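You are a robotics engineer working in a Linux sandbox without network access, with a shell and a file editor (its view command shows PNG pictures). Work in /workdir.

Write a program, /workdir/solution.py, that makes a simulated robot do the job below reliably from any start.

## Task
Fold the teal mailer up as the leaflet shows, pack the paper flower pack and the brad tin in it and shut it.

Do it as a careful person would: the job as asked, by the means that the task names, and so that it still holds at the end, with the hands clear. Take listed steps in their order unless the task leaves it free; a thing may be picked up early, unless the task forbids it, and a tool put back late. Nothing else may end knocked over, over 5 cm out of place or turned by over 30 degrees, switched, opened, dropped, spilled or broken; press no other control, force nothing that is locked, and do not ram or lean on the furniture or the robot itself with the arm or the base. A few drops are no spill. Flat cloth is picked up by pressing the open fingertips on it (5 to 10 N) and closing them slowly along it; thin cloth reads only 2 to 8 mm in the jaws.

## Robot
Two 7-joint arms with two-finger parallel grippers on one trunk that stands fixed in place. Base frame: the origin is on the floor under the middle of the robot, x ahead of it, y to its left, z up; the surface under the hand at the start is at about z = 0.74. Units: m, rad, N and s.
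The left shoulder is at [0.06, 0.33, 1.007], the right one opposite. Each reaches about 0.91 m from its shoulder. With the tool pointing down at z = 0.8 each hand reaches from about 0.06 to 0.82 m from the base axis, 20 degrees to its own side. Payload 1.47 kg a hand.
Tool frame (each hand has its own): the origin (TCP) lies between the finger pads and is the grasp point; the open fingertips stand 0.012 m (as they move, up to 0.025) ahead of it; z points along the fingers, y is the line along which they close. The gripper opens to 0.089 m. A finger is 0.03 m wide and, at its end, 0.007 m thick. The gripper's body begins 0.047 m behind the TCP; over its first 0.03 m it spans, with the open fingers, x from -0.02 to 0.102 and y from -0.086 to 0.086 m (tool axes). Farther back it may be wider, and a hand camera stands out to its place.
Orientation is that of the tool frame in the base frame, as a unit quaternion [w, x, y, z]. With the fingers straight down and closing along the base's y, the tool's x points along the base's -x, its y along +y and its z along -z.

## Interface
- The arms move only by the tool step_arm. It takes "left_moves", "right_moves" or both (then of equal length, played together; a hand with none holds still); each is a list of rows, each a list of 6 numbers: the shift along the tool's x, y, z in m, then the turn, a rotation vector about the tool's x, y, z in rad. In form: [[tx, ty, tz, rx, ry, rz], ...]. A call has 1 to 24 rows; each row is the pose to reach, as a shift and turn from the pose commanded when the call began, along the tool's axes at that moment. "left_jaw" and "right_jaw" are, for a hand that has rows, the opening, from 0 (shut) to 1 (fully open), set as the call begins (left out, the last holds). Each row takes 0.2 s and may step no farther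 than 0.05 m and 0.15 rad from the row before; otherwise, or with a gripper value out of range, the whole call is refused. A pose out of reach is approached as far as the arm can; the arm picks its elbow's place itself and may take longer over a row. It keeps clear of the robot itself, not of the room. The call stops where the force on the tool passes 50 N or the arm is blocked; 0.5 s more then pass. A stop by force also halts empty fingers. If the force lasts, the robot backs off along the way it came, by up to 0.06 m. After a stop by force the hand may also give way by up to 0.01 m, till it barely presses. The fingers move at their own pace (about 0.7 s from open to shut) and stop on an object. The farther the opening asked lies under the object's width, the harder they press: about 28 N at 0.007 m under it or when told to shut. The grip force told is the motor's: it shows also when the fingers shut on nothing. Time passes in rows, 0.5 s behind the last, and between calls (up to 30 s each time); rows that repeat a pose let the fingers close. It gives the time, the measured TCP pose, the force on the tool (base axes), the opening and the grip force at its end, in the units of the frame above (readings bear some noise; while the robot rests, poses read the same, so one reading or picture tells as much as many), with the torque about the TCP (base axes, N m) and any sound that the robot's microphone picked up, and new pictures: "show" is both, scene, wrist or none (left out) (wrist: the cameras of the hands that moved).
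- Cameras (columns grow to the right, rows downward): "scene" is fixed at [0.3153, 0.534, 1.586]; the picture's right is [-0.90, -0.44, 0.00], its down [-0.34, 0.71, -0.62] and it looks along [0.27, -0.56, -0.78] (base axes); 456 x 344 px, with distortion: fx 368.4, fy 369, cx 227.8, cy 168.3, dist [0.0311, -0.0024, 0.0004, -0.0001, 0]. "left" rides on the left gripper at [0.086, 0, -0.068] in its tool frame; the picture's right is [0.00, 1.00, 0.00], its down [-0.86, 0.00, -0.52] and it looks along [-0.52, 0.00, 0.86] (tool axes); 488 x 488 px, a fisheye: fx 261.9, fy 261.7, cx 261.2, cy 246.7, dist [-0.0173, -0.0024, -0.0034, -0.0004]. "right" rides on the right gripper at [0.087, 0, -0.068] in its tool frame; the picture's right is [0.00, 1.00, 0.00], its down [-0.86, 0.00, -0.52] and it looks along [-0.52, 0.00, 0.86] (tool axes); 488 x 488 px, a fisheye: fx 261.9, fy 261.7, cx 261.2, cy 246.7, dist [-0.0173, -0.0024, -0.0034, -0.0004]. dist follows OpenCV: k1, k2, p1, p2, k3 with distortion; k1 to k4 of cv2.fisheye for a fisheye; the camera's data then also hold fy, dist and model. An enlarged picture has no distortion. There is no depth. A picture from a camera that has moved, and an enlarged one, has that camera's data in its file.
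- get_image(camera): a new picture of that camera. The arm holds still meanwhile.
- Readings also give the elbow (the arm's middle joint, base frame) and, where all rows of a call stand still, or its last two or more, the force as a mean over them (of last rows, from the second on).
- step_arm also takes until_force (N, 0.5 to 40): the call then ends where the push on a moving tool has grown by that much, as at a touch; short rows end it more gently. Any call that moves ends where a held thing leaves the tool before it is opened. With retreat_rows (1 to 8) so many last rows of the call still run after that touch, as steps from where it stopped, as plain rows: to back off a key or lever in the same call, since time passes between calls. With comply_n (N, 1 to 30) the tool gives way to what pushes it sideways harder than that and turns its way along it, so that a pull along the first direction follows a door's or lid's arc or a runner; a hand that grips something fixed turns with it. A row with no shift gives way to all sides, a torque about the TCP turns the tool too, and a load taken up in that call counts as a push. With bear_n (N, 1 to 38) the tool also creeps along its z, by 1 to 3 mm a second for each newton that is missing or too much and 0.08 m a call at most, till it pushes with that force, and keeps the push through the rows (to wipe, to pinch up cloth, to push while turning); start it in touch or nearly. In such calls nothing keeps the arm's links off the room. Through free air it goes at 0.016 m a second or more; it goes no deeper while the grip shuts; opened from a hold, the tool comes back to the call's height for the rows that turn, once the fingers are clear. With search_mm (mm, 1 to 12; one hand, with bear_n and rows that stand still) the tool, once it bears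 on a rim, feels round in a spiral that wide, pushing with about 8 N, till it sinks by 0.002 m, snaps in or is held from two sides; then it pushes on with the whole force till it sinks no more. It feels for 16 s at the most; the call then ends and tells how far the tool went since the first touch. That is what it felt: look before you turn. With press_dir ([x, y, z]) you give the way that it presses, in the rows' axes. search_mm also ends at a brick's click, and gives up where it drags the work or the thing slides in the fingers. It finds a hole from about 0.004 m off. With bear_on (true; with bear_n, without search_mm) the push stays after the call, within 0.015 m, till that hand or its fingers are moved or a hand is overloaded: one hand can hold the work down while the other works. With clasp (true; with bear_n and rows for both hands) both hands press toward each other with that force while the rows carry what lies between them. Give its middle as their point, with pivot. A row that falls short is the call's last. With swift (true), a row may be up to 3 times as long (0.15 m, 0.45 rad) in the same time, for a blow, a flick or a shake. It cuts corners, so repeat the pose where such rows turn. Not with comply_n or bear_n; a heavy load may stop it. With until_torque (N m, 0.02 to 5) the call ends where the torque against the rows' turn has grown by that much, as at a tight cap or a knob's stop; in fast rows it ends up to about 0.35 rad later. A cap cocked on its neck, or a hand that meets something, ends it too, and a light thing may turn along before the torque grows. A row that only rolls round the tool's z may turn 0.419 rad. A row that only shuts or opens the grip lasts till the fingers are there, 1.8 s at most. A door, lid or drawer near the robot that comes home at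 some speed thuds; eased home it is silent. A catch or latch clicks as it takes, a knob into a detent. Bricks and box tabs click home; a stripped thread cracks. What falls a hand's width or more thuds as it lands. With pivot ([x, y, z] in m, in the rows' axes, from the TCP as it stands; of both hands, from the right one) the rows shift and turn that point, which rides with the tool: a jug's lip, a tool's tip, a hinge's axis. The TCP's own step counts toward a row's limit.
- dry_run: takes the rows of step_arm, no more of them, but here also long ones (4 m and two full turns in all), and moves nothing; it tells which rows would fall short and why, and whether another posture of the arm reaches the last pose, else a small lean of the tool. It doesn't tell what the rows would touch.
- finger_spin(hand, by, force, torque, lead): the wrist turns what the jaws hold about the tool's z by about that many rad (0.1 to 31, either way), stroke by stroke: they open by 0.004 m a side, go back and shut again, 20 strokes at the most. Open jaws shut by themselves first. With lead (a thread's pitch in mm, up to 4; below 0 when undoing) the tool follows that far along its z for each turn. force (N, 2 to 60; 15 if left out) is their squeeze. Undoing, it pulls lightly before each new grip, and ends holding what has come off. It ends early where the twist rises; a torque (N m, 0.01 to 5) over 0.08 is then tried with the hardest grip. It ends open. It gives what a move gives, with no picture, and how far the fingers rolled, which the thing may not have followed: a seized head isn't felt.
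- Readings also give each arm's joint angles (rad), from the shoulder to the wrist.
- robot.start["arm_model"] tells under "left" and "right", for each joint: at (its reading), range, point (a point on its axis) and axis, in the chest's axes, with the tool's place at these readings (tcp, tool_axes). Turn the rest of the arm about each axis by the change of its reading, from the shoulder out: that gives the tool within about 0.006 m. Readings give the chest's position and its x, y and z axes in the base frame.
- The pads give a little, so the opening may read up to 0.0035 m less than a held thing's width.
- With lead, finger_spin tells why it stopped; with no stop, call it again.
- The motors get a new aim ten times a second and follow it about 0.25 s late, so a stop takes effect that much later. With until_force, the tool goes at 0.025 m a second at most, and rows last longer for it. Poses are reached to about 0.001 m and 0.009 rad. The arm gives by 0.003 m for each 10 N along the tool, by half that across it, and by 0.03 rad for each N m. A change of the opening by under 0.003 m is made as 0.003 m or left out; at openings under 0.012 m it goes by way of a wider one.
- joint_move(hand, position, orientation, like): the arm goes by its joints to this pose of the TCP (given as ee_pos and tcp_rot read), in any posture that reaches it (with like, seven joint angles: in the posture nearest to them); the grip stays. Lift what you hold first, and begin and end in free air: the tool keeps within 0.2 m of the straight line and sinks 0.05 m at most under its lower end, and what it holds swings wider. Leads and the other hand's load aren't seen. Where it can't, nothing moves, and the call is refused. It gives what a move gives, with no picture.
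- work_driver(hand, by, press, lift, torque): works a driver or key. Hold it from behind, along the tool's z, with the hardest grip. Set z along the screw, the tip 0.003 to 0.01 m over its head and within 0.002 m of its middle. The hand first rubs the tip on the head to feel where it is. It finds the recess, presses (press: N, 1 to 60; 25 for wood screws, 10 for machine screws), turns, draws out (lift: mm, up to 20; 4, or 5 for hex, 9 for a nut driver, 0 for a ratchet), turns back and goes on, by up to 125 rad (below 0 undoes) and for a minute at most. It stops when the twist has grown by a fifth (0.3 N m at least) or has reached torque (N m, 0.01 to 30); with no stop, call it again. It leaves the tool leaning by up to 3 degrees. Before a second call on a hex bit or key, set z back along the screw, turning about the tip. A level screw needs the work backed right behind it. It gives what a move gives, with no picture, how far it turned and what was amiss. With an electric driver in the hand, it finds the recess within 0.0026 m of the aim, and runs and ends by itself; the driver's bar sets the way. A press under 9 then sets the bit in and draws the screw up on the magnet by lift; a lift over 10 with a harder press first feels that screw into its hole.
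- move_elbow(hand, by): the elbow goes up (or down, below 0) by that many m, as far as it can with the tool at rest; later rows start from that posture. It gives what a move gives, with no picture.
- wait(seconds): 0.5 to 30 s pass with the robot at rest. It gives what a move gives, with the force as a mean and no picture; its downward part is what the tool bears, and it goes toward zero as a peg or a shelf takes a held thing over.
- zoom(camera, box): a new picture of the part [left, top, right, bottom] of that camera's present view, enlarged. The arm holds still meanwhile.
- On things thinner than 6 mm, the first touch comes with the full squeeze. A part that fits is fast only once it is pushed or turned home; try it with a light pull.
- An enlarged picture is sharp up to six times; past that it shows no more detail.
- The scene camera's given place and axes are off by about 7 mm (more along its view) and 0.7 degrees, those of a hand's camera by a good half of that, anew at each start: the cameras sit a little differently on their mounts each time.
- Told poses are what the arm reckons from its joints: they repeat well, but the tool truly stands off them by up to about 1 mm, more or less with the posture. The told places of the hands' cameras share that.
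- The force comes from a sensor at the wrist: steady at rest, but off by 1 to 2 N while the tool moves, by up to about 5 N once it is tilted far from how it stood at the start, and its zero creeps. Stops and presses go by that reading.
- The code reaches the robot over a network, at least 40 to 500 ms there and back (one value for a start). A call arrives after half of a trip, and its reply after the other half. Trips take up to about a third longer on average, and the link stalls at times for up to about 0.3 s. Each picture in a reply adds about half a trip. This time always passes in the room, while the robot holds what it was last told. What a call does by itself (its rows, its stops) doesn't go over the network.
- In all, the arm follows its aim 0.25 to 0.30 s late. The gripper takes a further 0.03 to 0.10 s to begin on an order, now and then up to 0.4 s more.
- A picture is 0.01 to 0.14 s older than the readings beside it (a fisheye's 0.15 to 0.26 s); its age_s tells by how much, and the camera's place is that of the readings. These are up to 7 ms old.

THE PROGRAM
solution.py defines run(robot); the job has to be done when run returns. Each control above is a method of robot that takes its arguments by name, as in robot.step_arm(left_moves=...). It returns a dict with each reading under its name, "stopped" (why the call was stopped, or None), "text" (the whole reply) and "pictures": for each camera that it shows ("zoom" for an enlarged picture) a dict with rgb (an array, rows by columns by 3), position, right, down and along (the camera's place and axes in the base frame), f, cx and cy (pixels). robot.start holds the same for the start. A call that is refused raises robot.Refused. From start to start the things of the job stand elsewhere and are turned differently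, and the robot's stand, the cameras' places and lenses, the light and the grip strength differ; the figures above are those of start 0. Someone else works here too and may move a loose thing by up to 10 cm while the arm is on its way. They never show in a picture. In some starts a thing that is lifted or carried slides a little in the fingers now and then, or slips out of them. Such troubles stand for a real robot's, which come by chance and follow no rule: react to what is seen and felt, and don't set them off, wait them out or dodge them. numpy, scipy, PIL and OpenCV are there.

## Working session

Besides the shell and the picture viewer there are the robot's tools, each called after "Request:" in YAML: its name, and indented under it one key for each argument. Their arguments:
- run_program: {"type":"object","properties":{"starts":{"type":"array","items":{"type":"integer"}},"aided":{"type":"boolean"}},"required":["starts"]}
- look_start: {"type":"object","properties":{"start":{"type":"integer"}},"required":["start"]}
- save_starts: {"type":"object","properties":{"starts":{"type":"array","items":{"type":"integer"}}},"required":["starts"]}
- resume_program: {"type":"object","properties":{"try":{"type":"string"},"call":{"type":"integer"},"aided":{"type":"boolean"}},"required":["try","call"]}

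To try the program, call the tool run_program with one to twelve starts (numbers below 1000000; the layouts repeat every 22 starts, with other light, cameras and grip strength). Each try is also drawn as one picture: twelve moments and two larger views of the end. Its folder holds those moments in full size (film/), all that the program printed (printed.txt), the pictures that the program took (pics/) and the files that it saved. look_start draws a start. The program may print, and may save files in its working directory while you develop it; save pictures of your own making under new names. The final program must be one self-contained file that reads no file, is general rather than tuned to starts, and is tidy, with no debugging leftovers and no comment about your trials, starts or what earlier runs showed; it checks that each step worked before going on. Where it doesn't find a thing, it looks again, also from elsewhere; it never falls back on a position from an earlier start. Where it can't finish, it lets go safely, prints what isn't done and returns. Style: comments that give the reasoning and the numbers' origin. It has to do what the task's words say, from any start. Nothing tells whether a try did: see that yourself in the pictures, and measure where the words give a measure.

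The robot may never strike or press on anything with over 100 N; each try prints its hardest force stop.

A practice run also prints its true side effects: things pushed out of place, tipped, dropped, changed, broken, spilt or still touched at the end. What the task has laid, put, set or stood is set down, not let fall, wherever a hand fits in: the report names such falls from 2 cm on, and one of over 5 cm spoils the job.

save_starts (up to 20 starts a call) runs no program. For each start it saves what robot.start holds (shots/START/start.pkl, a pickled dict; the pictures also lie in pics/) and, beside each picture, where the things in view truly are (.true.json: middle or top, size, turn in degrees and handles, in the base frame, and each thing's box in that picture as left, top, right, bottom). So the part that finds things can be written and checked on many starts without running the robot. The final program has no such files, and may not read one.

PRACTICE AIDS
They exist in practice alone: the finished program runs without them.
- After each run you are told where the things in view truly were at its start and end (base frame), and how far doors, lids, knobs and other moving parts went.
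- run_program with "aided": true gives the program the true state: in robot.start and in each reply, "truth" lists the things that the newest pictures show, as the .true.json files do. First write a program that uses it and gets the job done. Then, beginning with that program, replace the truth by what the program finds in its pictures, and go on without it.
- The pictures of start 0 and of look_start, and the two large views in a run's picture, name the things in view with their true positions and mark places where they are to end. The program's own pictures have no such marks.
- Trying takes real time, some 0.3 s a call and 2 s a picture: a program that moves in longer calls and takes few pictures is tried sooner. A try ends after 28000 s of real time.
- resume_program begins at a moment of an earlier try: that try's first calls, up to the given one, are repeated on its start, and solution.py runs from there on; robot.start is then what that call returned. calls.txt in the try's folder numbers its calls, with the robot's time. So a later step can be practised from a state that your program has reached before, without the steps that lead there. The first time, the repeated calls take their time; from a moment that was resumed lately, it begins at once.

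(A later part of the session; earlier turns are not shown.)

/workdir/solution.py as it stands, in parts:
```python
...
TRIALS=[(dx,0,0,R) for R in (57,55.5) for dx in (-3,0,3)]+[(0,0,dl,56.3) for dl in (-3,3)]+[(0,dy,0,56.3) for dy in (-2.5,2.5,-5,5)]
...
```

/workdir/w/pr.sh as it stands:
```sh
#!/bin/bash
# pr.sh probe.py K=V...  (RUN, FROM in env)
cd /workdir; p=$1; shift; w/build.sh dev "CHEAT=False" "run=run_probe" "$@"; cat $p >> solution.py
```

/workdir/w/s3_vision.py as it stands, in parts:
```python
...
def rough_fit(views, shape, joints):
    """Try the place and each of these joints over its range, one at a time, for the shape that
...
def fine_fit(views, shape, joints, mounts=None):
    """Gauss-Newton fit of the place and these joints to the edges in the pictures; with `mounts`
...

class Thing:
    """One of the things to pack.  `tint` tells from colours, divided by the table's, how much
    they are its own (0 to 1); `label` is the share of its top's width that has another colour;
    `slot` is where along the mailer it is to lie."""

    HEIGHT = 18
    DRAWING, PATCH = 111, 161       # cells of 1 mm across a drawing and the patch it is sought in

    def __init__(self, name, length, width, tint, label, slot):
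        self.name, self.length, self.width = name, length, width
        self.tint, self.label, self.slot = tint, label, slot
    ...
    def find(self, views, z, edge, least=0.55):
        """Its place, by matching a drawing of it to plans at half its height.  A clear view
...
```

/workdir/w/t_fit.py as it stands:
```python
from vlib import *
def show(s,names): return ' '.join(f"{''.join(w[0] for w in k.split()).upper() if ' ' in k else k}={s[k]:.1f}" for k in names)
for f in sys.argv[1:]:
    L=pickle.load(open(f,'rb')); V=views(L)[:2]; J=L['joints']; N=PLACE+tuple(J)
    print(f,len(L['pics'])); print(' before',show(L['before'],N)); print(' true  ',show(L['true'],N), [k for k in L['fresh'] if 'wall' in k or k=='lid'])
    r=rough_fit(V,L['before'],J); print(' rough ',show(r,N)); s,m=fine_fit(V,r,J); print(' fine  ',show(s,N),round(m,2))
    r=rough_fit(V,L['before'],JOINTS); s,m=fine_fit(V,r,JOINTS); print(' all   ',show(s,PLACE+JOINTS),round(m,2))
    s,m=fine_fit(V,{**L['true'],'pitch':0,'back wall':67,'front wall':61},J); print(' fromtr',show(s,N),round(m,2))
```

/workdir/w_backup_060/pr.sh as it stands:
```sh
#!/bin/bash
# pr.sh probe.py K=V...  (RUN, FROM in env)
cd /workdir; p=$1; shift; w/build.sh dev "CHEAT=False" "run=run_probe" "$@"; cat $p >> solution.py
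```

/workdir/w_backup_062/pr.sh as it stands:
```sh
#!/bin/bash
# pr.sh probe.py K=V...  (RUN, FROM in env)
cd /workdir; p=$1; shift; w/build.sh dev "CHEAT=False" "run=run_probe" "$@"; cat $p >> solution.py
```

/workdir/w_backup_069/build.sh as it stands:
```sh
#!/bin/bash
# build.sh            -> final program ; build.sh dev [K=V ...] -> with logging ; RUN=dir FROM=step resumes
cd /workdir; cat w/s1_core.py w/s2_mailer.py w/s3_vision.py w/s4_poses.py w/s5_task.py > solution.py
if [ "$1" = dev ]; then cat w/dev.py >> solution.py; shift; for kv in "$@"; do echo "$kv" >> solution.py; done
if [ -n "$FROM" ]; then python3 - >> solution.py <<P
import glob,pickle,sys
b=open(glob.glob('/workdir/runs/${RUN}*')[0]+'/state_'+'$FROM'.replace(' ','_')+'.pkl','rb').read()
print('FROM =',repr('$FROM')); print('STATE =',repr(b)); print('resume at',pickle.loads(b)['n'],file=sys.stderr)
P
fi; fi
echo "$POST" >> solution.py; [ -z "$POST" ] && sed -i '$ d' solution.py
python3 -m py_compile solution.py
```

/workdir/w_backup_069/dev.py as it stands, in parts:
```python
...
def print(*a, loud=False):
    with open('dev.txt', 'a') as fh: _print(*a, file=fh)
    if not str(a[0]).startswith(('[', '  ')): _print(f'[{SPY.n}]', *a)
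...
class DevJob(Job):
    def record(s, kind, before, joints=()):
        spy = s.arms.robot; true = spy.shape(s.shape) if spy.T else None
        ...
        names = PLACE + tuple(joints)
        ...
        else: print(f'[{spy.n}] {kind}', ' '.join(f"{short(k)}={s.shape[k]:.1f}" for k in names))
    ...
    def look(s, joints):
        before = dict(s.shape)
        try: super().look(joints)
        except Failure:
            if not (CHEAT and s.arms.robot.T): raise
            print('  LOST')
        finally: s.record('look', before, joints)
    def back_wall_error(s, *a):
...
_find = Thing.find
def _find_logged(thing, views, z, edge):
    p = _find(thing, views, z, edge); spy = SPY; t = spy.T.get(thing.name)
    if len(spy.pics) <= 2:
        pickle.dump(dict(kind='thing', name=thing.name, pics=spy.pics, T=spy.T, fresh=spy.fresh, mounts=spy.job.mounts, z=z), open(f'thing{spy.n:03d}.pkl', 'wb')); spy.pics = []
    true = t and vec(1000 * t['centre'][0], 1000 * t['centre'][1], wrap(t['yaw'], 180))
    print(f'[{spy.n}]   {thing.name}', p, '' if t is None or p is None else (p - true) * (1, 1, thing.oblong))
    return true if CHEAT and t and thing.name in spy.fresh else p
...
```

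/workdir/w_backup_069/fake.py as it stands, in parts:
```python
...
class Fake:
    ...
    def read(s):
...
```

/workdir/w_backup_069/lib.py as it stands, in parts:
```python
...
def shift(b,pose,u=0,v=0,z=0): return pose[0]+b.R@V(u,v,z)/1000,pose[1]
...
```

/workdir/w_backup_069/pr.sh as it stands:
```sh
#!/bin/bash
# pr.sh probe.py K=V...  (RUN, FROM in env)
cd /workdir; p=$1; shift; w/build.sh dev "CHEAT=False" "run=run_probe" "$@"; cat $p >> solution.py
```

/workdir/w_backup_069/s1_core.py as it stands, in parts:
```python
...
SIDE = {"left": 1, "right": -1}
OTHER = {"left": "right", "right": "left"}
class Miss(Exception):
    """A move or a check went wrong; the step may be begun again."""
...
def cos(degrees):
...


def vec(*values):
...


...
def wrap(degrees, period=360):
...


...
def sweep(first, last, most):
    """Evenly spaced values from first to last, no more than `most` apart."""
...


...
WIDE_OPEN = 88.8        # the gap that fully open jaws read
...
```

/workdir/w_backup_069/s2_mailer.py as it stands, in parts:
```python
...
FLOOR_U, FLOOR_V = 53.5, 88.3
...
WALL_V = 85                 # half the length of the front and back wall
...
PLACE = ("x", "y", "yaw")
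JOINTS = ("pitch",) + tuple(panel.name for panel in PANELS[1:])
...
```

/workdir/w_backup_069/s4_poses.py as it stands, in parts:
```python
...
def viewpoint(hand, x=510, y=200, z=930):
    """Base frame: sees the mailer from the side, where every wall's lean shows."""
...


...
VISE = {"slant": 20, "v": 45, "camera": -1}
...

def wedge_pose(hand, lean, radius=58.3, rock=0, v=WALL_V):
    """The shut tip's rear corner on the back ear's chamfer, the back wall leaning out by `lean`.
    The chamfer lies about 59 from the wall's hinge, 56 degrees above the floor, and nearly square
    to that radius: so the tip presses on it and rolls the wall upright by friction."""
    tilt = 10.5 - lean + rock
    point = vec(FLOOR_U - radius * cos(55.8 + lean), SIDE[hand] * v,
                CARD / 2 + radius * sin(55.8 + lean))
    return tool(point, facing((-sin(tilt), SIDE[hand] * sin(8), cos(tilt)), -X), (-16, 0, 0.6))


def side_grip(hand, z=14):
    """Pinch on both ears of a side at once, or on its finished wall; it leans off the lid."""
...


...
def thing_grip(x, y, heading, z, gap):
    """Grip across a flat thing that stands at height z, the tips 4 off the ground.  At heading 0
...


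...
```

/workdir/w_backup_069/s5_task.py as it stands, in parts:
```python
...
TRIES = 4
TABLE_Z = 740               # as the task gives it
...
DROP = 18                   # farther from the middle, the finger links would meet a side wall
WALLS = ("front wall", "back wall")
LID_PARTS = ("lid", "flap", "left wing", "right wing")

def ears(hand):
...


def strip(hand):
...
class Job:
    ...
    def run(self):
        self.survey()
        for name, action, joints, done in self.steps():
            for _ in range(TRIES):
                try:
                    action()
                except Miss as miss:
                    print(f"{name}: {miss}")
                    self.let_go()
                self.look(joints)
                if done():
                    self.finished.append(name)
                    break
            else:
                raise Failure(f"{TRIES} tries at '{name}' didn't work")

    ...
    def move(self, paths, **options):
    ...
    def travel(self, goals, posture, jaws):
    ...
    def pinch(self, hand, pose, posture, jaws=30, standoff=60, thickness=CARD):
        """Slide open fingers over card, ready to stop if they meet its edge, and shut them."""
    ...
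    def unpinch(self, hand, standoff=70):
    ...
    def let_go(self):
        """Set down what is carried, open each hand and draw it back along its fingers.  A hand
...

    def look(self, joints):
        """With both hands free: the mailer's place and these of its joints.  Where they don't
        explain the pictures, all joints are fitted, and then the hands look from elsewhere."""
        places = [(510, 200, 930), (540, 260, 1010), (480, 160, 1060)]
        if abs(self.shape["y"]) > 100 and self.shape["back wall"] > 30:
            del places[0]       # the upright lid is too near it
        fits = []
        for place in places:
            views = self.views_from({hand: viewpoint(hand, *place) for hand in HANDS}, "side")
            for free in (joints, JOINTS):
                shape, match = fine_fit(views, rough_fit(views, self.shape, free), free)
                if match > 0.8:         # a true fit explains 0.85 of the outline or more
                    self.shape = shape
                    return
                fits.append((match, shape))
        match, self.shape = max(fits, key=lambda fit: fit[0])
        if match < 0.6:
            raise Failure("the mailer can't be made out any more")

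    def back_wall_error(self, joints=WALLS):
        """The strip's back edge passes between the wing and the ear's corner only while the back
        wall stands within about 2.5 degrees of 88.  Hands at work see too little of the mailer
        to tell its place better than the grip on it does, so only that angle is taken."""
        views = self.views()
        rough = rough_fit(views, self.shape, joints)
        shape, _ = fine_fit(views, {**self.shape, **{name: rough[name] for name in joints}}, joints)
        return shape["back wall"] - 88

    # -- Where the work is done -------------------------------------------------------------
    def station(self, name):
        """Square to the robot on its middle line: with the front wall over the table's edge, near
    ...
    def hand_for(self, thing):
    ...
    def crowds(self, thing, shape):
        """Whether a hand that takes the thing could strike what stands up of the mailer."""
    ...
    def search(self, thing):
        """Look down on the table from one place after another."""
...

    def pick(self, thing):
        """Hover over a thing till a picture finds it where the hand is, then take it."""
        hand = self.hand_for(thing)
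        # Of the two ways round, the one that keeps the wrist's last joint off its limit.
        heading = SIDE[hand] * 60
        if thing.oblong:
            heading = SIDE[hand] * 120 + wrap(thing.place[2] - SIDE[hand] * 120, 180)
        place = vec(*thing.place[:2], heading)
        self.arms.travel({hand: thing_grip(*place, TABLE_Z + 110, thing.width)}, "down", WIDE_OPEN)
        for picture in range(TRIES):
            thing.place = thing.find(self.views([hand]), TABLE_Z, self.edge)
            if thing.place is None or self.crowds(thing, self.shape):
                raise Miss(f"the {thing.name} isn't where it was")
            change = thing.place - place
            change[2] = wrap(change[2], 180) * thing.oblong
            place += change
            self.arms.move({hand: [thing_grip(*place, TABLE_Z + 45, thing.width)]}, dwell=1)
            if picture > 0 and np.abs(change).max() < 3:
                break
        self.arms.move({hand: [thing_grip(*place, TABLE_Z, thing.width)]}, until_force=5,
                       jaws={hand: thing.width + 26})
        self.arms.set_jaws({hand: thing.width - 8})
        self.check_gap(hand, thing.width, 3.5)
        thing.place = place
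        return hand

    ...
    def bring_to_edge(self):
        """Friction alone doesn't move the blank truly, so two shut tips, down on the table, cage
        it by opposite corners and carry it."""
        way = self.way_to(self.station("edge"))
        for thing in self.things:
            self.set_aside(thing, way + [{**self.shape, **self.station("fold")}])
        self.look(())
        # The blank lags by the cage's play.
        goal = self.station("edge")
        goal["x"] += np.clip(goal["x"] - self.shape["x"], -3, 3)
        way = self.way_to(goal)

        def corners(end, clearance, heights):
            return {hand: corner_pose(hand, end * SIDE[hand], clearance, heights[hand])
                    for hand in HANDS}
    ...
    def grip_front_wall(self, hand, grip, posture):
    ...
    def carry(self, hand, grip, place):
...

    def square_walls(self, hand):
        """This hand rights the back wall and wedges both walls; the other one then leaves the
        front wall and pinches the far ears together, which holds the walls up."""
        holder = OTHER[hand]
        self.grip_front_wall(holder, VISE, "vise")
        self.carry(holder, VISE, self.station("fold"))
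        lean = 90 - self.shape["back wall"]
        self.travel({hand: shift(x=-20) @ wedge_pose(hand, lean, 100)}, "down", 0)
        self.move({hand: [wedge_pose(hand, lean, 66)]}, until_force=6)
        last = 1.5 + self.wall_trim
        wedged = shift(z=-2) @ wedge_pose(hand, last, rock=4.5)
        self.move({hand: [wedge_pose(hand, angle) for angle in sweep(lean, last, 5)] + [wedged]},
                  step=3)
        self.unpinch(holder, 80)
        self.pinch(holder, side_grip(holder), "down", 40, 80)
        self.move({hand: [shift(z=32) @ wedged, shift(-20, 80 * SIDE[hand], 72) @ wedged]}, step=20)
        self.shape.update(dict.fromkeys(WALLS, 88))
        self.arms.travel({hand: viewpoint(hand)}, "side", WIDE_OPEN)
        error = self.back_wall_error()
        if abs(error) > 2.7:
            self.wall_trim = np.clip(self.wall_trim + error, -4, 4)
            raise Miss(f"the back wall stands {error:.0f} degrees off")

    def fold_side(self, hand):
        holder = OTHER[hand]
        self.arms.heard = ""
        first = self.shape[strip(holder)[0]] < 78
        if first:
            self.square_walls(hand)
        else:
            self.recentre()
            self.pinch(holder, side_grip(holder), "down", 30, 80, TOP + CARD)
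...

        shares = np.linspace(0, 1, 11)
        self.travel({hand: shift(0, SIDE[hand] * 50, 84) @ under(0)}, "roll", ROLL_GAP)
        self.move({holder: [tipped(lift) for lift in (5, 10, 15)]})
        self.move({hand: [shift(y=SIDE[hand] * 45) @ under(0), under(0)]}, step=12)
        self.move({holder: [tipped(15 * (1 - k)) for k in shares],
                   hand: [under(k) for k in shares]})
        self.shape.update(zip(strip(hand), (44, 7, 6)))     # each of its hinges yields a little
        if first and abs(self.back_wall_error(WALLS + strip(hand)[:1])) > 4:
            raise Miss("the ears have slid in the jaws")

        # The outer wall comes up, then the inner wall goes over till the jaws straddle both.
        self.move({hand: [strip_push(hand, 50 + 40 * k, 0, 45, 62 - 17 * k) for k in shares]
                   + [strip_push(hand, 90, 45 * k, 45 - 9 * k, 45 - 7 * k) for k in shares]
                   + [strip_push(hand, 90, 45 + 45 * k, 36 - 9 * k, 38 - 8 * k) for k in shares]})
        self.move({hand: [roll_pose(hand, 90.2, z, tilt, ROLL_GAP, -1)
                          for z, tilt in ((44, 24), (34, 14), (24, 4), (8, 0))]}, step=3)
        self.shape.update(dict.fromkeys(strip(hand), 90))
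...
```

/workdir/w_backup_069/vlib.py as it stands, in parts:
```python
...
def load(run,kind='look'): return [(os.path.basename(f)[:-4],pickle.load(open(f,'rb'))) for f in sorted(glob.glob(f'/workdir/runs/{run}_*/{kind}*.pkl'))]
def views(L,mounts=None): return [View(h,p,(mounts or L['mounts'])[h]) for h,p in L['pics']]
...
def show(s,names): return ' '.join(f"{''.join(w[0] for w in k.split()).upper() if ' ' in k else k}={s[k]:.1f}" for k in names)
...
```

```bash
cd /workdir && nproc && cat > w/t_prior.py <<'E'
exec(open('/workdir/w/vlib.py').read())
from multiprocessing import Pool
cv2.setNumThreads(1)
def fit(V,prior,J):
    fits=[]
    for free in (J,JOINTS):
        s,m=fine_fit(V,rough_fit(V,prior,free),free)
        if m>0.8: return s,m,len(fits)
        fits.append((m,s))
    m,s=max(fits,key=lambda f:f[0]); return s,m,2
def job(a):
    tag,f,prior,J=a; L=pickle.load(open(f,'rb')); V=views(L)[-2:]; ref=L['after']
    s,m,k=fit(V,{**ref,**{j:prior[j] for j in J}},J)
    bad={n:round(s[n]-ref[n]) for n in PLACE+JOINTS if abs(s[n]-ref[n])>(4 if n in PLACE+WALLS+('pitch','lid') else 12)}
    return f"{tag} {f.split('/')[-2][4:]}/{f[-7:-4]} {J[-1]} m={m:.2f} k={k} {bad}" if bad or k==2 else None
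jobs=[]
for d in sys.argv[1:]:
    fs=[f for f in sorted(glob.glob(f'/workdir/runs/{d}/look*.pkl'))]; Ls=[(f,pickle.load(open(f,'rb'))) for f in fs]; Ls=[(f,L) for f,L in Ls if L['kind']=='look']
    for (f0,A),(f1,B) in zip(Ls,Ls[1:]):
        J=tuple(B['joints'])
        if J: jobs+=[('did ',f1,A['after'],J),('didnt',f0,B['before'],J)]
with Pool(os.cpu_count()) as p:
    R=p.map(job,jobs)
print(len(jobs),'fits'); print('\n'.join(r for r in R if r))
E
time python3 w/t_prior.py 062_start31 062_start36 062_start40 064_start808 064_start1111 | cut -c1-220
```

```text
2
90 fits
did  start31/234 right back ear m=0.94 k=0 {'right back ear': -41}
did  start31/316 right inner wall m=0.91 k=1 {'right outer wall': 18, 'right wall top': -66, 'right inner wall': -93}
didnt start31/234 right inner wall m=0.95 k=0 {'right wall top': 18, 'right inner wall': -14}
did  start31/362 left inner wall m=0.80 k=0 {'front wall': 10, 'left outer wall': 31, 'left wall top': -89, 'left inner wall': -92}
didnt start31/316 left inner wall m=0.95 k=0 {'left wall top': 16}
did  start31/493 right wing m=0.82 k=1 {'lid': 39, 'flap': -57}
didnt start31/451 right wing m=0.89 k=0 {'right wing': 33}
did  start31/506 right wing m=0.86 k=0 {'lid': -6, 'flap': 15}
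did  start36/178 left back ear m=0.93 k=0 {'left back ear': -39}
did  start36/219 right back ear m=0.93 k=0 {'right back ear': -39}
did  start36/301 right inner wall m=0.90 k=0 {'right wall top': -49, 'right inner wall': -92}
did  start36/347 left inner wall m=0.89 k=0 {'left outer wall': 34, 'left wall top': -93, 'left inner wall': -95}
didnt start36/301 left inner wall m=0.93 k=0 {'left wall top': 17}
did  start36/483 right wing m=0.80 k=2 {'lid': 41, 'flap': -59}
didnt start36/441 right wing m=0.84 k=0 {'left wing': 36, 'right wing': 47}
did  start36/496 right wing m=0.96 k=0 {'flap': 15}
did  start40/182 left back ear m=0.94 k=0 {'left front ear': -40, 'left back ear': -20}
did  start40/223 right back ear m=0.96 k=0 {'right back ear': -17}
did  start40/304 right inner wall m=0.91 k=0 {'right wall top': -32, 'right inner wall': -77}
didnt start40/223 right inner wall m=0.85 k=0 {'right wall top': 90, 'right inner wall': 90}
did  start40/350 left inner wall m=0.89 k=1 {'left outer wall': 32, 'left wall top': -92, 'left inner wall': -92}
didnt start40/304 left inner wall m=0.91 k=0 {'left wall top': 18}
did  start40/481 right wing m=0.82 k=1 {'lid': 25, 'flap': -45}
didnt start40/439 right wing m=0.85 k=0 {'left wing': 67, 'right wing': 63}
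did  start808/302 right inner wall m=0.90 k=0 {'right wall top': -48, 'right inner wall': -89}
did  start808/348 left inner wall m=0.85 k=1 {'left outer wall': 33, 'left wall top': -93, 'left inner wall': -92}
didnt start808/302 left inner wall m=0.94 k=0 {'left wall top': 12}
did  start808/479 right wing m=0.81 k=1 {'lid': 36, 'flap': -58}
didnt start808/437 right wing m=0.84 k=0 {'left wing': 32, 'right wing': 39}
did  start808/492 right wing m=0.95 k=0 {'flap': 15}
did  start1111/194 left back ear m=0.92 k=0 {'left front ear': -39, 'left back ear': -38}
did  start1111/318 right inner wall m=0.90 k=0 {'right wall top': -41, 'right inner wall': -88}
didnt start1111/235 right inner wall m=0.83 k=0 {'right wall top': 97, 'right inner wall': 95}
did  start1111/365 left inner wall m=0.82 k=0 {'front wall': 11, 'left outer wall': 22, 'left wall top': -79, 'left inner wall': -87}
didnt start1111/318 left inner wall m=0.93 k=0 {'left wall top': 18}
did  start1111/495 right wing m=0.81 k=1 {'lid': 25, 'flap': -48}
didnt start1111/454 right wing m=0.88 k=0 {'left wing': 57, 'right wing': 60}
did  start1111/508 right wing m=0.96 k=0 {'flap': 15}
real	0m19.807s
user	0m37.388s
sys	0m0.180s
```

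```bash
cd /workdir && cat > w/t_prior.py <<'E'
exec(open('/workdir/w/vlib.py').read())
from multiprocessing import Pool
cv2.setNumThreads(1)
def fit(V,exp,before,J):
    fits=[]
    for free in (J,JOINTS):
        for k in (0,.5,1):
            g={**exp,**{n:(1-k)*exp[n]+k*before[n] for n in J}}
            s,m=fine_fit(V,rough_fit(V,g,free),free); fits.append((m-0.02*(k>0),s,k,m))
        m,s,k,_=max(fits,key=lambda f:f[0])
        if m>0.8: break
    return s,m,k,[round(f[3],2) for f in fits]
def job(a):
    tag,f,exp,before,J=a; L=pickle.load(open(f,'rb')); V=views(L)[-2:]; ref=L['after']
    s,m,k,ms=fit(V,{**ref,**{j:exp[j] for j in J}},before,J)
    bad={n:round(s[n]-ref[n]) for n in PLACE+JOINTS if abs(s[n]-ref[n])>(4 if n in PLACE+WALLS+('pitch','lid') else 10)}
    return f"{tag} {f.split('/')[-2][4:]}/{f[-7:-4]} {J[-1]} m={m:.2f} k={k} {ms} {bad}" if bad or (tag=='did ' and k) or len(ms)>3 else None
jobs=[]
for d in sys.argv[1:]:
    fs=[f for f in sorted(glob.glob(f'/workdir/runs/{d}/look*.pkl'))]; Ls=[(f,pickle.load(open(f,'rb'))) for f in fs]; Ls=[(f,L) for f,L in Ls if L['kind']=='look']
    for (f0,A),(f1,B) in zip(Ls,Ls[1:]):
        J=tuple(B['joints'])
        if J: jobs+=[('did ',f1,B['before'],A['after'],J),('didnt',f0,B['before'],A['after'],J)]
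with Pool(os.cpu_count()) as p:
    R=p.map(job,jobs)
print(len(jobs),'fits'); print('\n'.join(r for r in R if r))
E
time python3 w/t_prior.py 062_start31 062_start34 062_start35 062_start36 062_start39 062_start40 062_start42 064_start808 064_start1111 060_start27 060_start30 | cut -c1-220
```

```text
198 fits
didnt start31/234 right inner wall m=0.95 k=0 [np.float64(0.95), np.float64(0.95), np.float64(0.96)] {'right wall top': 18, 'right inner wall': -14}
didnt start31/316 left inner wall m=0.95 k=0 [np.float64(0.95), np.float64(0.95), np.float64(0.95)] {'left wall top': 16, 'left inner wall': -10}
didnt start31/493 right wing m=0.84 k=0 [np.float64(0.84), np.float64(0.84), np.float64(0.84)] {'flap': -12}
didnt start34/249 right inner wall m=0.96 k=0 [np.float64(0.96), np.float64(0.96), np.float64(0.96)] {'right wall top': 17, 'right inner wall': -12}
did  start34/378 left inner wall m=0.96 k=0 [np.float64(0.62), np.float64(0.8), np.float64(0.8), np.float64(0.96), np.float64(0.96), np.float64(0.9)] {}
didnt start34/331 left inner wall m=0.95 k=0 [np.float64(0.95), np.float64(0.96), np.float64(0.95)] {'left wall top': 22, 'left inner wall': -14}
didnt start34/509 right wing m=0.97 k=0 [np.float64(0.97), np.float64(0.94), np.float64(0.96)] {'flap': -13}
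didnt start35/237 right inner wall m=0.94 k=0.5 [np.float64(0.87), np.float64(0.96), np.float64(0.96)] {'right wall top': -19, 'right inner wall': 24}
did  start35/366 left inner wall m=0.95 k=0 [np.float64(0.95), np.float64(0.96), np.float64(0.89)] {'left wall top': 11}
didnt start35/320 left inner wall m=0.95 k=0 [np.float64(0.95), np.float64(0.94), np.float64(0.95)] {'left wall top': 18, 'left inner wall': -14}
didnt start36/219 right inner wall m=0.95 k=0 [np.float64(0.95), np.float64(0.95), np.float64(0.95)] {'right wall top': 12}
didnt start36/301 left inner wall m=0.93 k=0 [np.float64(0.93), np.float64(0.92), np.float64(0.93)] {'left wall top': 17, 'left inner wall': -11}
didnt start39/350 left inner wall m=0.95 k=0 [np.float64(0.95), np.float64(0.94), np.float64(0.95)] {'left wall top': 15, 'left inner wall': -12}
didnt start40/304 left inner wall m=0.91 k=0 [np.float64(0.91), np.float64(0.91), np.float64(0.91)] {'left wall top': 18, 'left inner wall': -12}
didnt start40/481 right wing m=0.95 k=0 [np.float64(0.95), np.float64(0.95), np.float64(0.96)] {'flap': -11}
didnt start42/316 left inner wall m=0.92 k=0 [np.float64(0.92), np.float64(0.92), np.float64(0.92)] {'left wall top': 20, 'left inner wall': -12}
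didnt start808/219 right inner wall m=0.95 k=0 [np.float64(0.95), np.float64(0.95), np.float64(0.95)] {'right wall top': 11}
didnt start808/302 left inner wall m=0.94 k=0 [np.float64(0.94), np.float64(0.94), np.float64(0.94)] {'left wall top': 12}
didnt start1111/318 left inner wall m=0.93 k=0 [np.float64(0.93), np.float64(0.93), np.float64(0.93)] {'left wall top': 18}
didnt start27/235 right inner wall m=0.93 k=0 [np.float64(0.93), np.float64(0.93), np.float64(0.93)] {'right wall top': 18, 'right inner wall': -13}
didnt start27/318 left inner wall m=0.95 k=0 [np.float64(0.95), np.float64(0.94), np.float64(0.94)] {'left wall top': 13}
didnt start30/321 left inner wall m=0.94 k=0 [np.float64(0.94), np.float64(0.94), np.float64(0.94)] {'left wall top': 11}
real	1m40.537s
user	3m16.420s
sys	0m0.336s
```

```bash
cd /workdir/w && python3 t_fit.py ../runs/062_start34/look378.pkl | cut -c1-260; python3 - <<'E'
exec(open('/workdir/w/vlib.py').read())
for n,L in load('062')+load('060')+load('064')+load('058'):
    if L['kind']!='look' or not L['joints']: continue
    V=views(L)[-2:]; J=tuple(L['joints'])
    s,m=fine_fit(V,rough_fit(V,L['before'],J),J); s2,m2=fine_fit(V,L['before'],J)
    if m<0.88: print(n,J[-1],round(m,2),'direct',round(m2,2),show({k:s[k]-L['true'][k] for k in s},PLACE+J))
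E
```

```text
../runs/062_start34/look378.pkl 2
 before x=507.5 y=-1.3 yaw=0.4 pitch=0.4 FW=90.0 BW=88.3 LOW=90.0 LWT=90.0 LIW=90.0
 true   x=509.0 y=-2.0 yaw=0.3 pitch=0.5 FW=89.8 BW=90.3 LOW=89.5 LWT=88.0 LIW=91.3 ['right inner wall', 'left wall top', 'left inner wall', 'right outer wall', 'right wall top', 'left outer wall']
 rough  x=498.5 y=-1.3 yaw=0.4 pitch=12.4 FW=90.0 BW=100.3 LOW=102.0 LWT=90.0 LIW=90.0
 fine   x=507.1 y=-2.8 yaw=0.7 pitch=0.5 FW=89.8 BW=90.3 LOW=89.6 LWT=90.1 LIW=90.0 0.96
 all    x=506.9 y=-2.7 yaw=0.7 pitch=0.6 FW=90.0 BW=88.1 lid=5.2 flap=-0.3 LFE=90.1 LBE=93.6 LW=1.0 LOW=89.7 LWT=93.3 LIW=92.9 RFE=90.1 RBE=88.6 RW=0.8 ROW=88.5 RWT=90.1 RIW=90.0 0.96
 fromtr x=506.7 y=-3.0 yaw=0.8 pitch=0.9 FW=89.9 BW=73.6 LOW=89.8 LWT=88.1 LIW=91.3 0.53
look493 right wing 0.84 direct 0.84 x=-4.2 y=0.0 yaw=0.1 lid=0.0 flap=0.0 LW=-0.5 RW=-0.5
look506 right wing 0.87 direct 0.88 x=-2.6 y=-0.5 yaw=0.2 lid=0.0 flap=0.0 LW=-0.9 RW=-0.9
look345 left inner wall 0.75 direct 0.97 x=-1.9 y=-0.2 yaw=0.3 pitch=-0.0 FW=10.2 BW=-0.1 LOW=0.5 LWT=9.8 LIW=-8.3
look348 left inner wall 0.88 direct 0.87 x=-1.2 y=1.2 yaw=-0.3 pitch=0.1 FW=0.0 BW=0.1 LOW=0.2 LWT=6.8 LIW=-1.1
look330 left inner wall 0.62 direct 0.97 x=-9.3 y=0.0 yaw=-0.4 pitch=0.5 FW=12.3 BW=-2.7 LOW=-0.0 LWT=7.8 LIW=-7.1
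look364 left inner wall 0.45 direct 0.96 x=-9.4 y=1.1 yaw=-0.2 pitch=8.7 FW=28.9 BW=5.5 LOW=10.5 LWT=6.9 LIW=-6.2
```

```bash
cd /workdir && python3 - <<'E'
def sub(p,a,b):
    s=open(p).read(); assert s.count(a)==1,(p,a,s.count(a)); open(p,'w').write(s.replace(a,b))
V='w/s3_vision.py'; P='w/s4_poses.py'; T='w/s5_task.py'
sub(V,'''

class Thing:''','''

def best_fit(views, guesses, joints):
    """Fit from each guess, as it is and after a search.  Of fits that are about as good, the one
    from the earlier guess is taken."""
    fits = [fine_fit(views, start, joints)
            for guess in guesses for start in (guess, rough_fit(views, guess, joints))]
    return fits[np.argmax([match - 0.004 * rank for rank, (_, match) in enumerate(fits)])]


class Thing:''')
sub(T,'''            for _ in range(TRIES):
                try:
                    action()''','''            for _ in range(TRIES):
                before = {joint: self.shape[joint] for joint in joints}
                try:
                    action()''')
sub(T,"                self.look(joints)\n","                self.look(before)\n")
sub(T,'''    def look(self, joints):
        """With both hands free: the mailer's place and these of its joints.  Where they don't
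        explain the pictures, all joints are fitted, and then the hands look from elsewhere."""
''','''    def look(self, before=()):
        """With both hands free: the mailer's place and the joints that have been worked on.  These
        stand as expected, or have sprung back halfway, or stand as `before`.  Where that doesn't
        explain the pictures, all joints are fitted, and then the hands look from elsewhere."""
        guesses = [{**self.shape, **{name: (1 - k) * self.shape[name] + k * before[name]
                                     for name in before}} for k in (0, 0.5, 1)]
''')
sub(T,'''            for free in (joints, JOINTS):
                shape, match = fine_fit(views, rough_fit(views, self.shape, free), free)
''','''            for joints in (tuple(before), JOINTS):
                shape, match = best_fit(views, guesses, joints)
''')
s=open(T).read(); s=s.replace("self.look(())","self.look()"); open(T,'w').write(s)
sub(T,'''    def back_wall_error(self, joints=WALLS):
        """The strip's back edge passes between the wing and the ear's corner only while the back
        wall stands within about 2.5 degrees of 88.  Hands at work see too little of the mailer
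        to tell its place better than the grip on it does, so only that angle is taken."""
        views = self.views()
        rough = rough_fit(views, self.shape, joints)
        shape, _ = fine_fit(views, {**self.shape, **{name: rough[name] for name in joints}}, joints)
        return shape["back wall"] - 88
''','''    def glance(self, joints):
        """The shape as seen from where the hands are, one of them holding the mailer."""
        return best_fit(self.views(), [self.shape], joints)[0]
''')
a=open(T).read(); i=a.index("    def square_walls"); j=a.index("    def fold_side")
a=a[:i]+'''    def square_walls(self, hand):
        """This hand rights the back wall and wedges both walls; the other one then leaves the
        front wall and pinches the far ears together, which holds the walls up."""
        holder = OTHER[hand]
        self.grip_front_wall(holder, VISE, "vise")
        self.carry(holder, VISE, self.station("fold"))
        # The back wall sinks a little as the mailer is handled, and the front wall may have slid
        # along the jaws.  Across them, the grip tells the mailer's place better than a picture.
        self.arms.travel({hand: viewpoint(hand)}, "side", WIDE_OPEN)
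        seen = self.glance(WALLS)
        self.shape.update({name: seen[name] for name in ("y", "back wall")})
        lean = 90 - self.shape["back wall"] - self.wall_trim
        v = WALL_V + 35 * np.mean([cos(self.shape[ear]) for ear in ears(hand)])
        self.travel({hand: shift(x=-20) @ wedge_pose(hand, v, lean, 100)}, "down", 0)
        self.move({hand: [wedge_pose(hand, v, lean, 67)]}, until_force=6)
        wedged = shift(z=-2) @ wedge_pose(hand, v, 1.5, rock=4.5)
        self.move({hand: [wedge_pose(hand, v, angle) for angle in sweep(lean, 1.5, 5)] + [wedged]},
                  step=3)
        self.unpinch(holder, 80)
        self.pinch(holder, side_grip(holder), "down", 40, 80)
        self.move({hand: [shift(z=32) @ wedged, shift(-20, 80 * SIDE[hand], 72) @ wedged]}, step=20)
        self.shape.update(dict.fromkeys(WALLS, SQUARE))
        self.arms.travel({hand: viewpoint(hand)}, "side", WIDE_OPEN)
        error = self.glance(WALLS)["back wall"] - SQUARE
        if abs(error) > 3.3:
            if abs(error) < 10:         # else the tip has lost the ear altogether
                self.wall_trim = np.clip(self.wall_trim + error, -5, 5)
            raise Miss(f"the back wall stands {error:.0f} degrees off")

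'''+a[j:]
open(T,'w').write(a)
sub(T,'''        if first and abs(self.back_wall_error(WALLS + strip(hand)[:1])) > 4:
''','''        if first and abs(self.glance(WALLS + strip(hand)[:1])["back wall"] - SQUARE) > 4.5:
''')
sub(T,'''WALLS = ("front wall", "back wall")
''','''# A side strip passes between the wing and the back ear's corner only while the back wall stands
# at 84 to 90.5.
SQUARE = 87.3
WALLS = ("front wall", "back wall")
''')
sub(P,'''def wedge_pose(hand, lean, radius=58.3, rock=0, v=WALL_V):
    """The shut tip's rear corner on the back ear's chamfer, the back wall leaning out by `lean`.
    The chamfer lies about 59 from the wall's hinge, 56 degrees above the floor, and nearly square
    to that radius: so the tip presses on it and rolls the wall upright by friction."""
    tilt = 10.5 - lean + rock
    point = vec(FLOOR_U - radius''','''def wedge_pose(hand, v, lean, radius=56.5, rock=0):
    """The shut tip's rear corner on the back ear's chamfer, the back wall leaning out by `lean`.
    The chamfer lies 61 from the wall's hinge, 56 degrees above the floor, and nearly square to
    that radius: so the tip, sent deeper by 7 N worth, rolls the wall upright by friction.
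    It errs toward the back, lest its front corner meet the front ear too early."""
    tilt = 10.5 - lean + rock
    point = vec(FLOOR_U + 1.5 - radius''')
# hover
a=open(T).read(); i=a.index("    def pick(self"); j=a.index("        self.arms.move({hand: [thing_grip(*place, TABLE_Z, thing.width)]}, until_force=5,")
a=a[:i]+'''    def sight(self, hand, thing, place, height):
        """Find a thing from over it.  Where a lamp's glare bleaches it, or the hand hides it, the
        hand turns to look from other sides."""
        views = []
        for heading in (place[2], *(SIDE[hand] * vec(40, 200, 120))):
            self.arms.move({hand: [thing_grip(*place[:2], angle, TABLE_Z + height, thing.width)
                                   for angle in (SIDE[hand] * 120, heading)[not views:]]}, dwell=1)
            views += self.views([hand])
            found = thing.find(views[-1:], TABLE_Z, self.edge, 0.8)
            if found is not None:
                return found
        return thing.find(views, TABLE_Z, self.edge)

    def pick(self, thing):
        """Hover over a thing till a picture finds it where the hand is, then take it."""
        hand = self.hand_for(thing)
        # Of the two ways round, the one that keeps the wrist's last joint off its limit.
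        heading = SIDE[hand] * 60
        if thing.oblong:
            heading = SIDE[hand] * 120 + wrap(thing.place[2] - SIDE[hand] * 120, 180)
        place = vec(*thing.place[:2], heading)
        self.arms.travel({hand: thing_grip(*place, TABLE_Z + 110, thing.width)}, "down", WIDE_OPEN)
        for height in (110, 45, 45, 45):
            thing.place = self.sight(hand, thing, place, height)
            if thing.place is None or self.crowds(thing, self.shape):
                raise Miss(f"the {thing.name} isn't where it was")
            change = thing.place - place
            change[2] = wrap(change[2], 180) * thing.oblong
            place += change
            if height < 110 and np.abs(change).max() < 3:
                break
        self.arms.move({hand: [thing_grip(*place, TABLE_Z + 45, thing.width)]}, dwell=1)
'''+a[j:]
open(T,'w').write(a)
E
grep -n "back_wall_error\|def look\|super().look" w/*.py | grep -v plain_063 | cut -c1-150
```

```text
w/dev.py:80:    def look(s, joints):
w/dev.py:82:        try: super().look(joints)
w/dev.py:87:    def back_wall_error(s, *a):
w/dev.py:88:        before = dict(s.shape); e = super().back_wall_error(*a); s.shape['back wall'] = 88 + e
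w/kfake.py:78:    def look(s,j): s.arms.travel({h:viewpoint(h) for h in HANDS},'side',WIDE_OPEN); s.views()
w/kfake.py:79:    def back_wall_error(s,*a): s.views(); return 0
w/p_roll.py:5:    job.arms.holding.add('left'); job.square_walls=lambda h: None; job.back_wall_error=lambda *a: 0
w/s5_task.py:176:    def look(self, before=()):
w/t_wall3.py:10:    e=j.back_wall_error(WALLS+strip('right')[:1]) if second else j.back_wall_error()
```

```bash
cd /workdir && python3 - <<'E'
def sub(p,a,b):
    s=open(p).read(); assert s.count(a)==1,(p,a,s.count(a)); open(p,'w').write(s.replace(a,b))
T='w/s5_task.py'; D='w/dev.py'
sub(T,'''            self.arms.move({hand: [thing_grip(*place[:2], angle, TABLE_Z + height, thing.width)
                                   for angle in (SIDE[hand] * 120, heading)[not views:]]}, dwell=1)
''','''            self.arms.move({hand: [thing_grip(*place[:2], heading, TABLE_Z + height, thing.width)]},
                           dwell=1)
''')
sub(D,"def look(s, joints):","def look(s, joints=()):")
sub(D,"s.record('look', before, joints)","s.record('look', before, tuple(joints))")
sub(D,'''    def back_wall_error(s, *a):
        before = dict(s.shape); e = super().back_wall_error(*a); s.shape['back wall'] = 88 + e
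        s.record('wall', before, WALLS[1:]); s.shape = before
        return e
''','''    def glance(s, joints):
        before = dict(s.shape); e = s.shape = super().glance(joints)
        s.record('wall', before, joints); s.shape = before
        return e
''')
sub(D,'''def _find_logged(thing, views, z, edge):
    p = _find(thing, views, z, edge);''','''def _find_logged(thing, views, z, edge, *a):
    p = _find(thing, views, z, edge, *a);''')
sub('w/kfake.py',"def look(s,j):","def look(s,j=()):")
sub('w/kfake.py',"def back_wall_error(s,*a): s.views(); return 0","def glance(s,*a): s.views(); return dict(s.shape)")
E
cd w && python3 - <<'E'
exec(open('/workdir/w/vlib.py').read())
o=[]
for n,L in load('062')+load('060')+load('064')+load('058'):
    if L['kind']!='wall': continue
    V=views(L)[-2:]; J=WALLS+(strip('right')[:1] if L['before']['right outer wall']>20 else ())
    s,m=best_fit(V,[L['before']],J); t=L['T']['back wall']['now'] if 'back wall' in L['fresh'] else np.nan
    o.append(f"{len(J)}:{t:.0f}{s['back wall']-t:+.1f}(y{s['y']-L['true']['y']:+.0f},m{m:.2f})")
print(' '.join(o))
E
```

```text
2:88-1.1(y-1,m0.82) 3:88-1.7(y+2,m0.59) 2:87+0.5(y-1,m0.82) 3:87+0.3(y+1,m0.67) 2:88+0.0(y+0,m0.79) 3:88-0.4(y+1,m0.61) 2:90-0.2(y-1,m0.83) 3:90+0.8(y+4,m0.61) 2:90-0.0(y-1,m0.74) 3:90-0.0(y+2,m0.61) 2:87+0.6(y+1,m0.78) 3:87+0.1(y+3,m0.60) 2:89+0.8(y+0,m0.79) 3:89+0.1(y+2,m0.60) 2:90+0.0(y+0,m0.83) 3:90-0.2(y+1,m0.62) 2:87-0.3(y+0,m0.81) 3:87-0.8(y+3,m0.56) 2:89+0.3(y-0,m0.84) 3:89+0.1(y+1,m0.62) 2:90-1.0(y-0,m0.79) 3:90-1.0(y+1,m0.57) 2:88+0.2(y+1,m0.83) 3:88+1.0(y-5,m0.61) 2:88+0.1(y+1,m0.80) 3:88-0.9(y+1,m0.51) 2:89+0.1(y+1,m0.85) 3:89+0.1(y+1,m0.66) 2:89+0.5(y-0,m0.80) 3:89+0.5(y+2,m0.61) 2:86-0.4(y-0,m0.80) 2:81-0.5(y+1,m0.81) 2:78-0.5(y+0,m0.79) 2:80-0.5(y-1,m0.80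) 2:84-0.7(y+1,m0.81) 2:78-0.7(y+1,m0.79) 2:61+0.0(y+0,m0.70) 2:64-0.0(y+0,m0.69) 2:88-0.1(y+1,m0.80) 3:88-0.3(y+2,m0.61) 2:88+0.1(y+0,m0.84) 3:88-0.1(y+3,m0.58) 2:88-0.2(y-1,m0.84) 3:88-0.3(y+0,m0.62) 2:87-0.7(y+1,m0.80) 3:87-0.2(y+0,m0.65) 2:88+0.0(y-0,m0.79) 3:88-0.1(y-0,m0.63) 2:89-0.2(y+0,m0.84) 3:89-0.3(y+2,m0.60) 2:90-0.4(y-0,m0.83) 3:90-0.1(y+2,m0.64)
```

```bash
cd /workdir && cat > w/p_sq.py <<'E'


def probe(job):
    global wedge_pose
    spy = job.arms.robot; w0 = wedge_pose
    def now(k): return spy.T[k]['now']
    for dx in TRIALS:
        wedge_pose = lambda *a, **k: shift(x=dx) @ w0(*a, **k)
        before = {j: job.shape[j] for j in ('pitch',) + WALLS + ears('right')}; job.wall_trim = 0
        try: job.square_walls('right')
        except Miss as m: print('  miss', m)
        print(f'  dx={dx} BW={now("back wall"):.1f} FW={now("front wall"):.1f} ears={now("right front ear"):.0f},{now("right back ear"):.0f}')
        job.let_go(); job.look(before)
    print('end')
E
RUN=064_start707 FROM='right side wall locked' w/pr.sh w/p_sq.py "TRIALS=[0,-2,2,0,-3.5,3.5]"
```

```text
resume at 248
```

Request:
resume_program:
  try: "064_start707"
  call: 248
  aided: true

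```text
start 707: the program ran to its end; ended at 1027 s after 334 calls; force stops 0; side effects: none; picture: runs/070_start707/film.png
truly, at the start (base frame, m): teal mailer middle [0.556, -0.163, 0.741], turned -101.0 degrees; paper flower pack middle [0.634, 0.274, 0.749], turned -11.0 degrees; teal mailer inside top [0.56, -0.164, 0.743], turned -101.0 degrees; brad tin middle [0.655, -0.373, 0.749], turned 40.0 degrees; teal mailer right front ear middle [0.454, -0.254, 0.741], turned to -0.0 degrees (shut 90.0, open 0.0); teal mailer front wall middle [0.474, -0.148, 0.741], turned to 0.0 degrees (shut 90.0, open 0.0); teal mailer right outer wall middle [0.533, -0.28, 0.741], turned to -0.0 degrees (shut 90.0, open 0.0); teal mailer left front ear middle [0.495, -0.041, 0.741], turned to -0.0 degrees (shut 90.0, open 0.0); teal mailer right wall top middle [0.527, -0.314, 0.741], turned to 0.0 degrees (shut 90.0, open 0.0); teal mailer right inner wall middle [0.521, -0.346, 0.741], turned to 0.0 degrees (shut 90.0, open 0.0); teal mailer left inner wall middle [0.591, 0.019, 0.741], turned to 0.0 degrees (shut 90.0, open 0.0); teal mailer left wall top middle [0.585, -0.013, 0.741], turned to 0.0 degrees (shut 90.0, open 0.0); teal mailer left outer wall middle [0.578, -0.046, 0.741], turned to -0.0 degrees (shut 90.0, open 0.0); teal mailer right back ear middle [0.617, -0.285, 0.741], turned to 0.0 degrees (shut 90.0, open 0.0); teal mailer back wall middle [0.639, -0.179, 0.741], turned to -0.0 degrees (shut 90.0, open 0.0)
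truly, at the end (base frame, m): teal mailer middle [0.526, 0.003, 0.741], turned -90.0 degrees; paper flower pack middle [0.641, 0.314, 0.749], turned -120.0 degrees; teal mailer inside top [0.53, 0.003, 0.743], turned -90.0 degrees; brad tin middle [0.655, -0.373, 0.749], turned 40.0 degrees; teal mailer left lid wing middle [0.627, 0.102, 0.844], turned to 0.1 degrees (shut 90.0, open 0.0); teal mailer right lid wing middle [0.627, -0.097, 0.844], turned to 0.3 degrees (shut 90.0, open 0.0); teal mailer left inner wall middle [0.525, 0.189, 0.742], turned to -0.0 degrees (shut 90.0, open 0.0); teal mailer right inner wall middle [0.526, -0.184, 0.742], turned to -0.1 degrees (shut 90.0, open 0.0); teal mailer left wall top middle [0.525, 0.155, 0.742], turned to -0.0 degrees (shut 90.0, open 0.0); teal mailer right wall top middle [0.526, -0.15, 0.742], turned to 0.0 degrees (shut 90.0, open 0.0); teal mailer left front ear middle [0.479, 0.088, 0.778], turned to 89.6 degrees (shut 90.0, open 0.0); teal mailer right front ear middle [0.478, -0.088, 0.778], turned to 76.7 degrees (shut 90.0, open 0.0); teal mailer left back ear middle [0.57, 0.088, 0.778], turned to 89.9 degrees (shut 90.0, open 0.0); teal mailer right back ear middle [0.571, -0.082, 0.778], turned to 89.9 degrees (shut 90.0, open 0.0); teal mailer left outer wall middle [0.526, 0.122, 0.742], turned to 0.1 degrees (shut 90.0, open 0.0); teal mailer right outer wall middle [0.526, -0.116, 0.742], turned to 0.4 degrees (shut 90.0, open 0.0)
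truly, parts that move: teal mailer right front ear turns from 90 (shut) to 0 (open) degrees: -0 at the start, -0 to 172 on the way, 76.7 at the end; teal mailer front wall turns from 90 (shut) to 0 (open) degrees: 0 at the start, -0.1 to 94.5 on the way, 61 at the end; teal mailer right outer wall turns from 90 (shut) to 0 (open) degrees: -0 at the start, -0 to 0.6 on the way, 0.4 at the end; teal mailer left front ear turns from 90 (shut) to 0 (open) degrees: -0 at the start, -0.1 to 172 on the way, 89.6 at the end; teal mailer right wall top turns from 90 (shut) to 0 (open) degrees: 0 at the start, 0 to 0.2 on the way, 0 at the end; teal mailer right inner wall turns from 90 (shut) to 0 (open) degrees: 0 at the start, -0.1 to 0 on the way, -0.1 at the end; teal mailer left inner wall turns from 90 (shut) to 0 (open) degrees: 0 at the start, 0 to 0 on the way, -0 at the end; teal mailer left wall top turns from 90 (shut) to 0 (open) degrees: 0 at the start, 0 to 0 on the way, -0 at the end
[334] end
```

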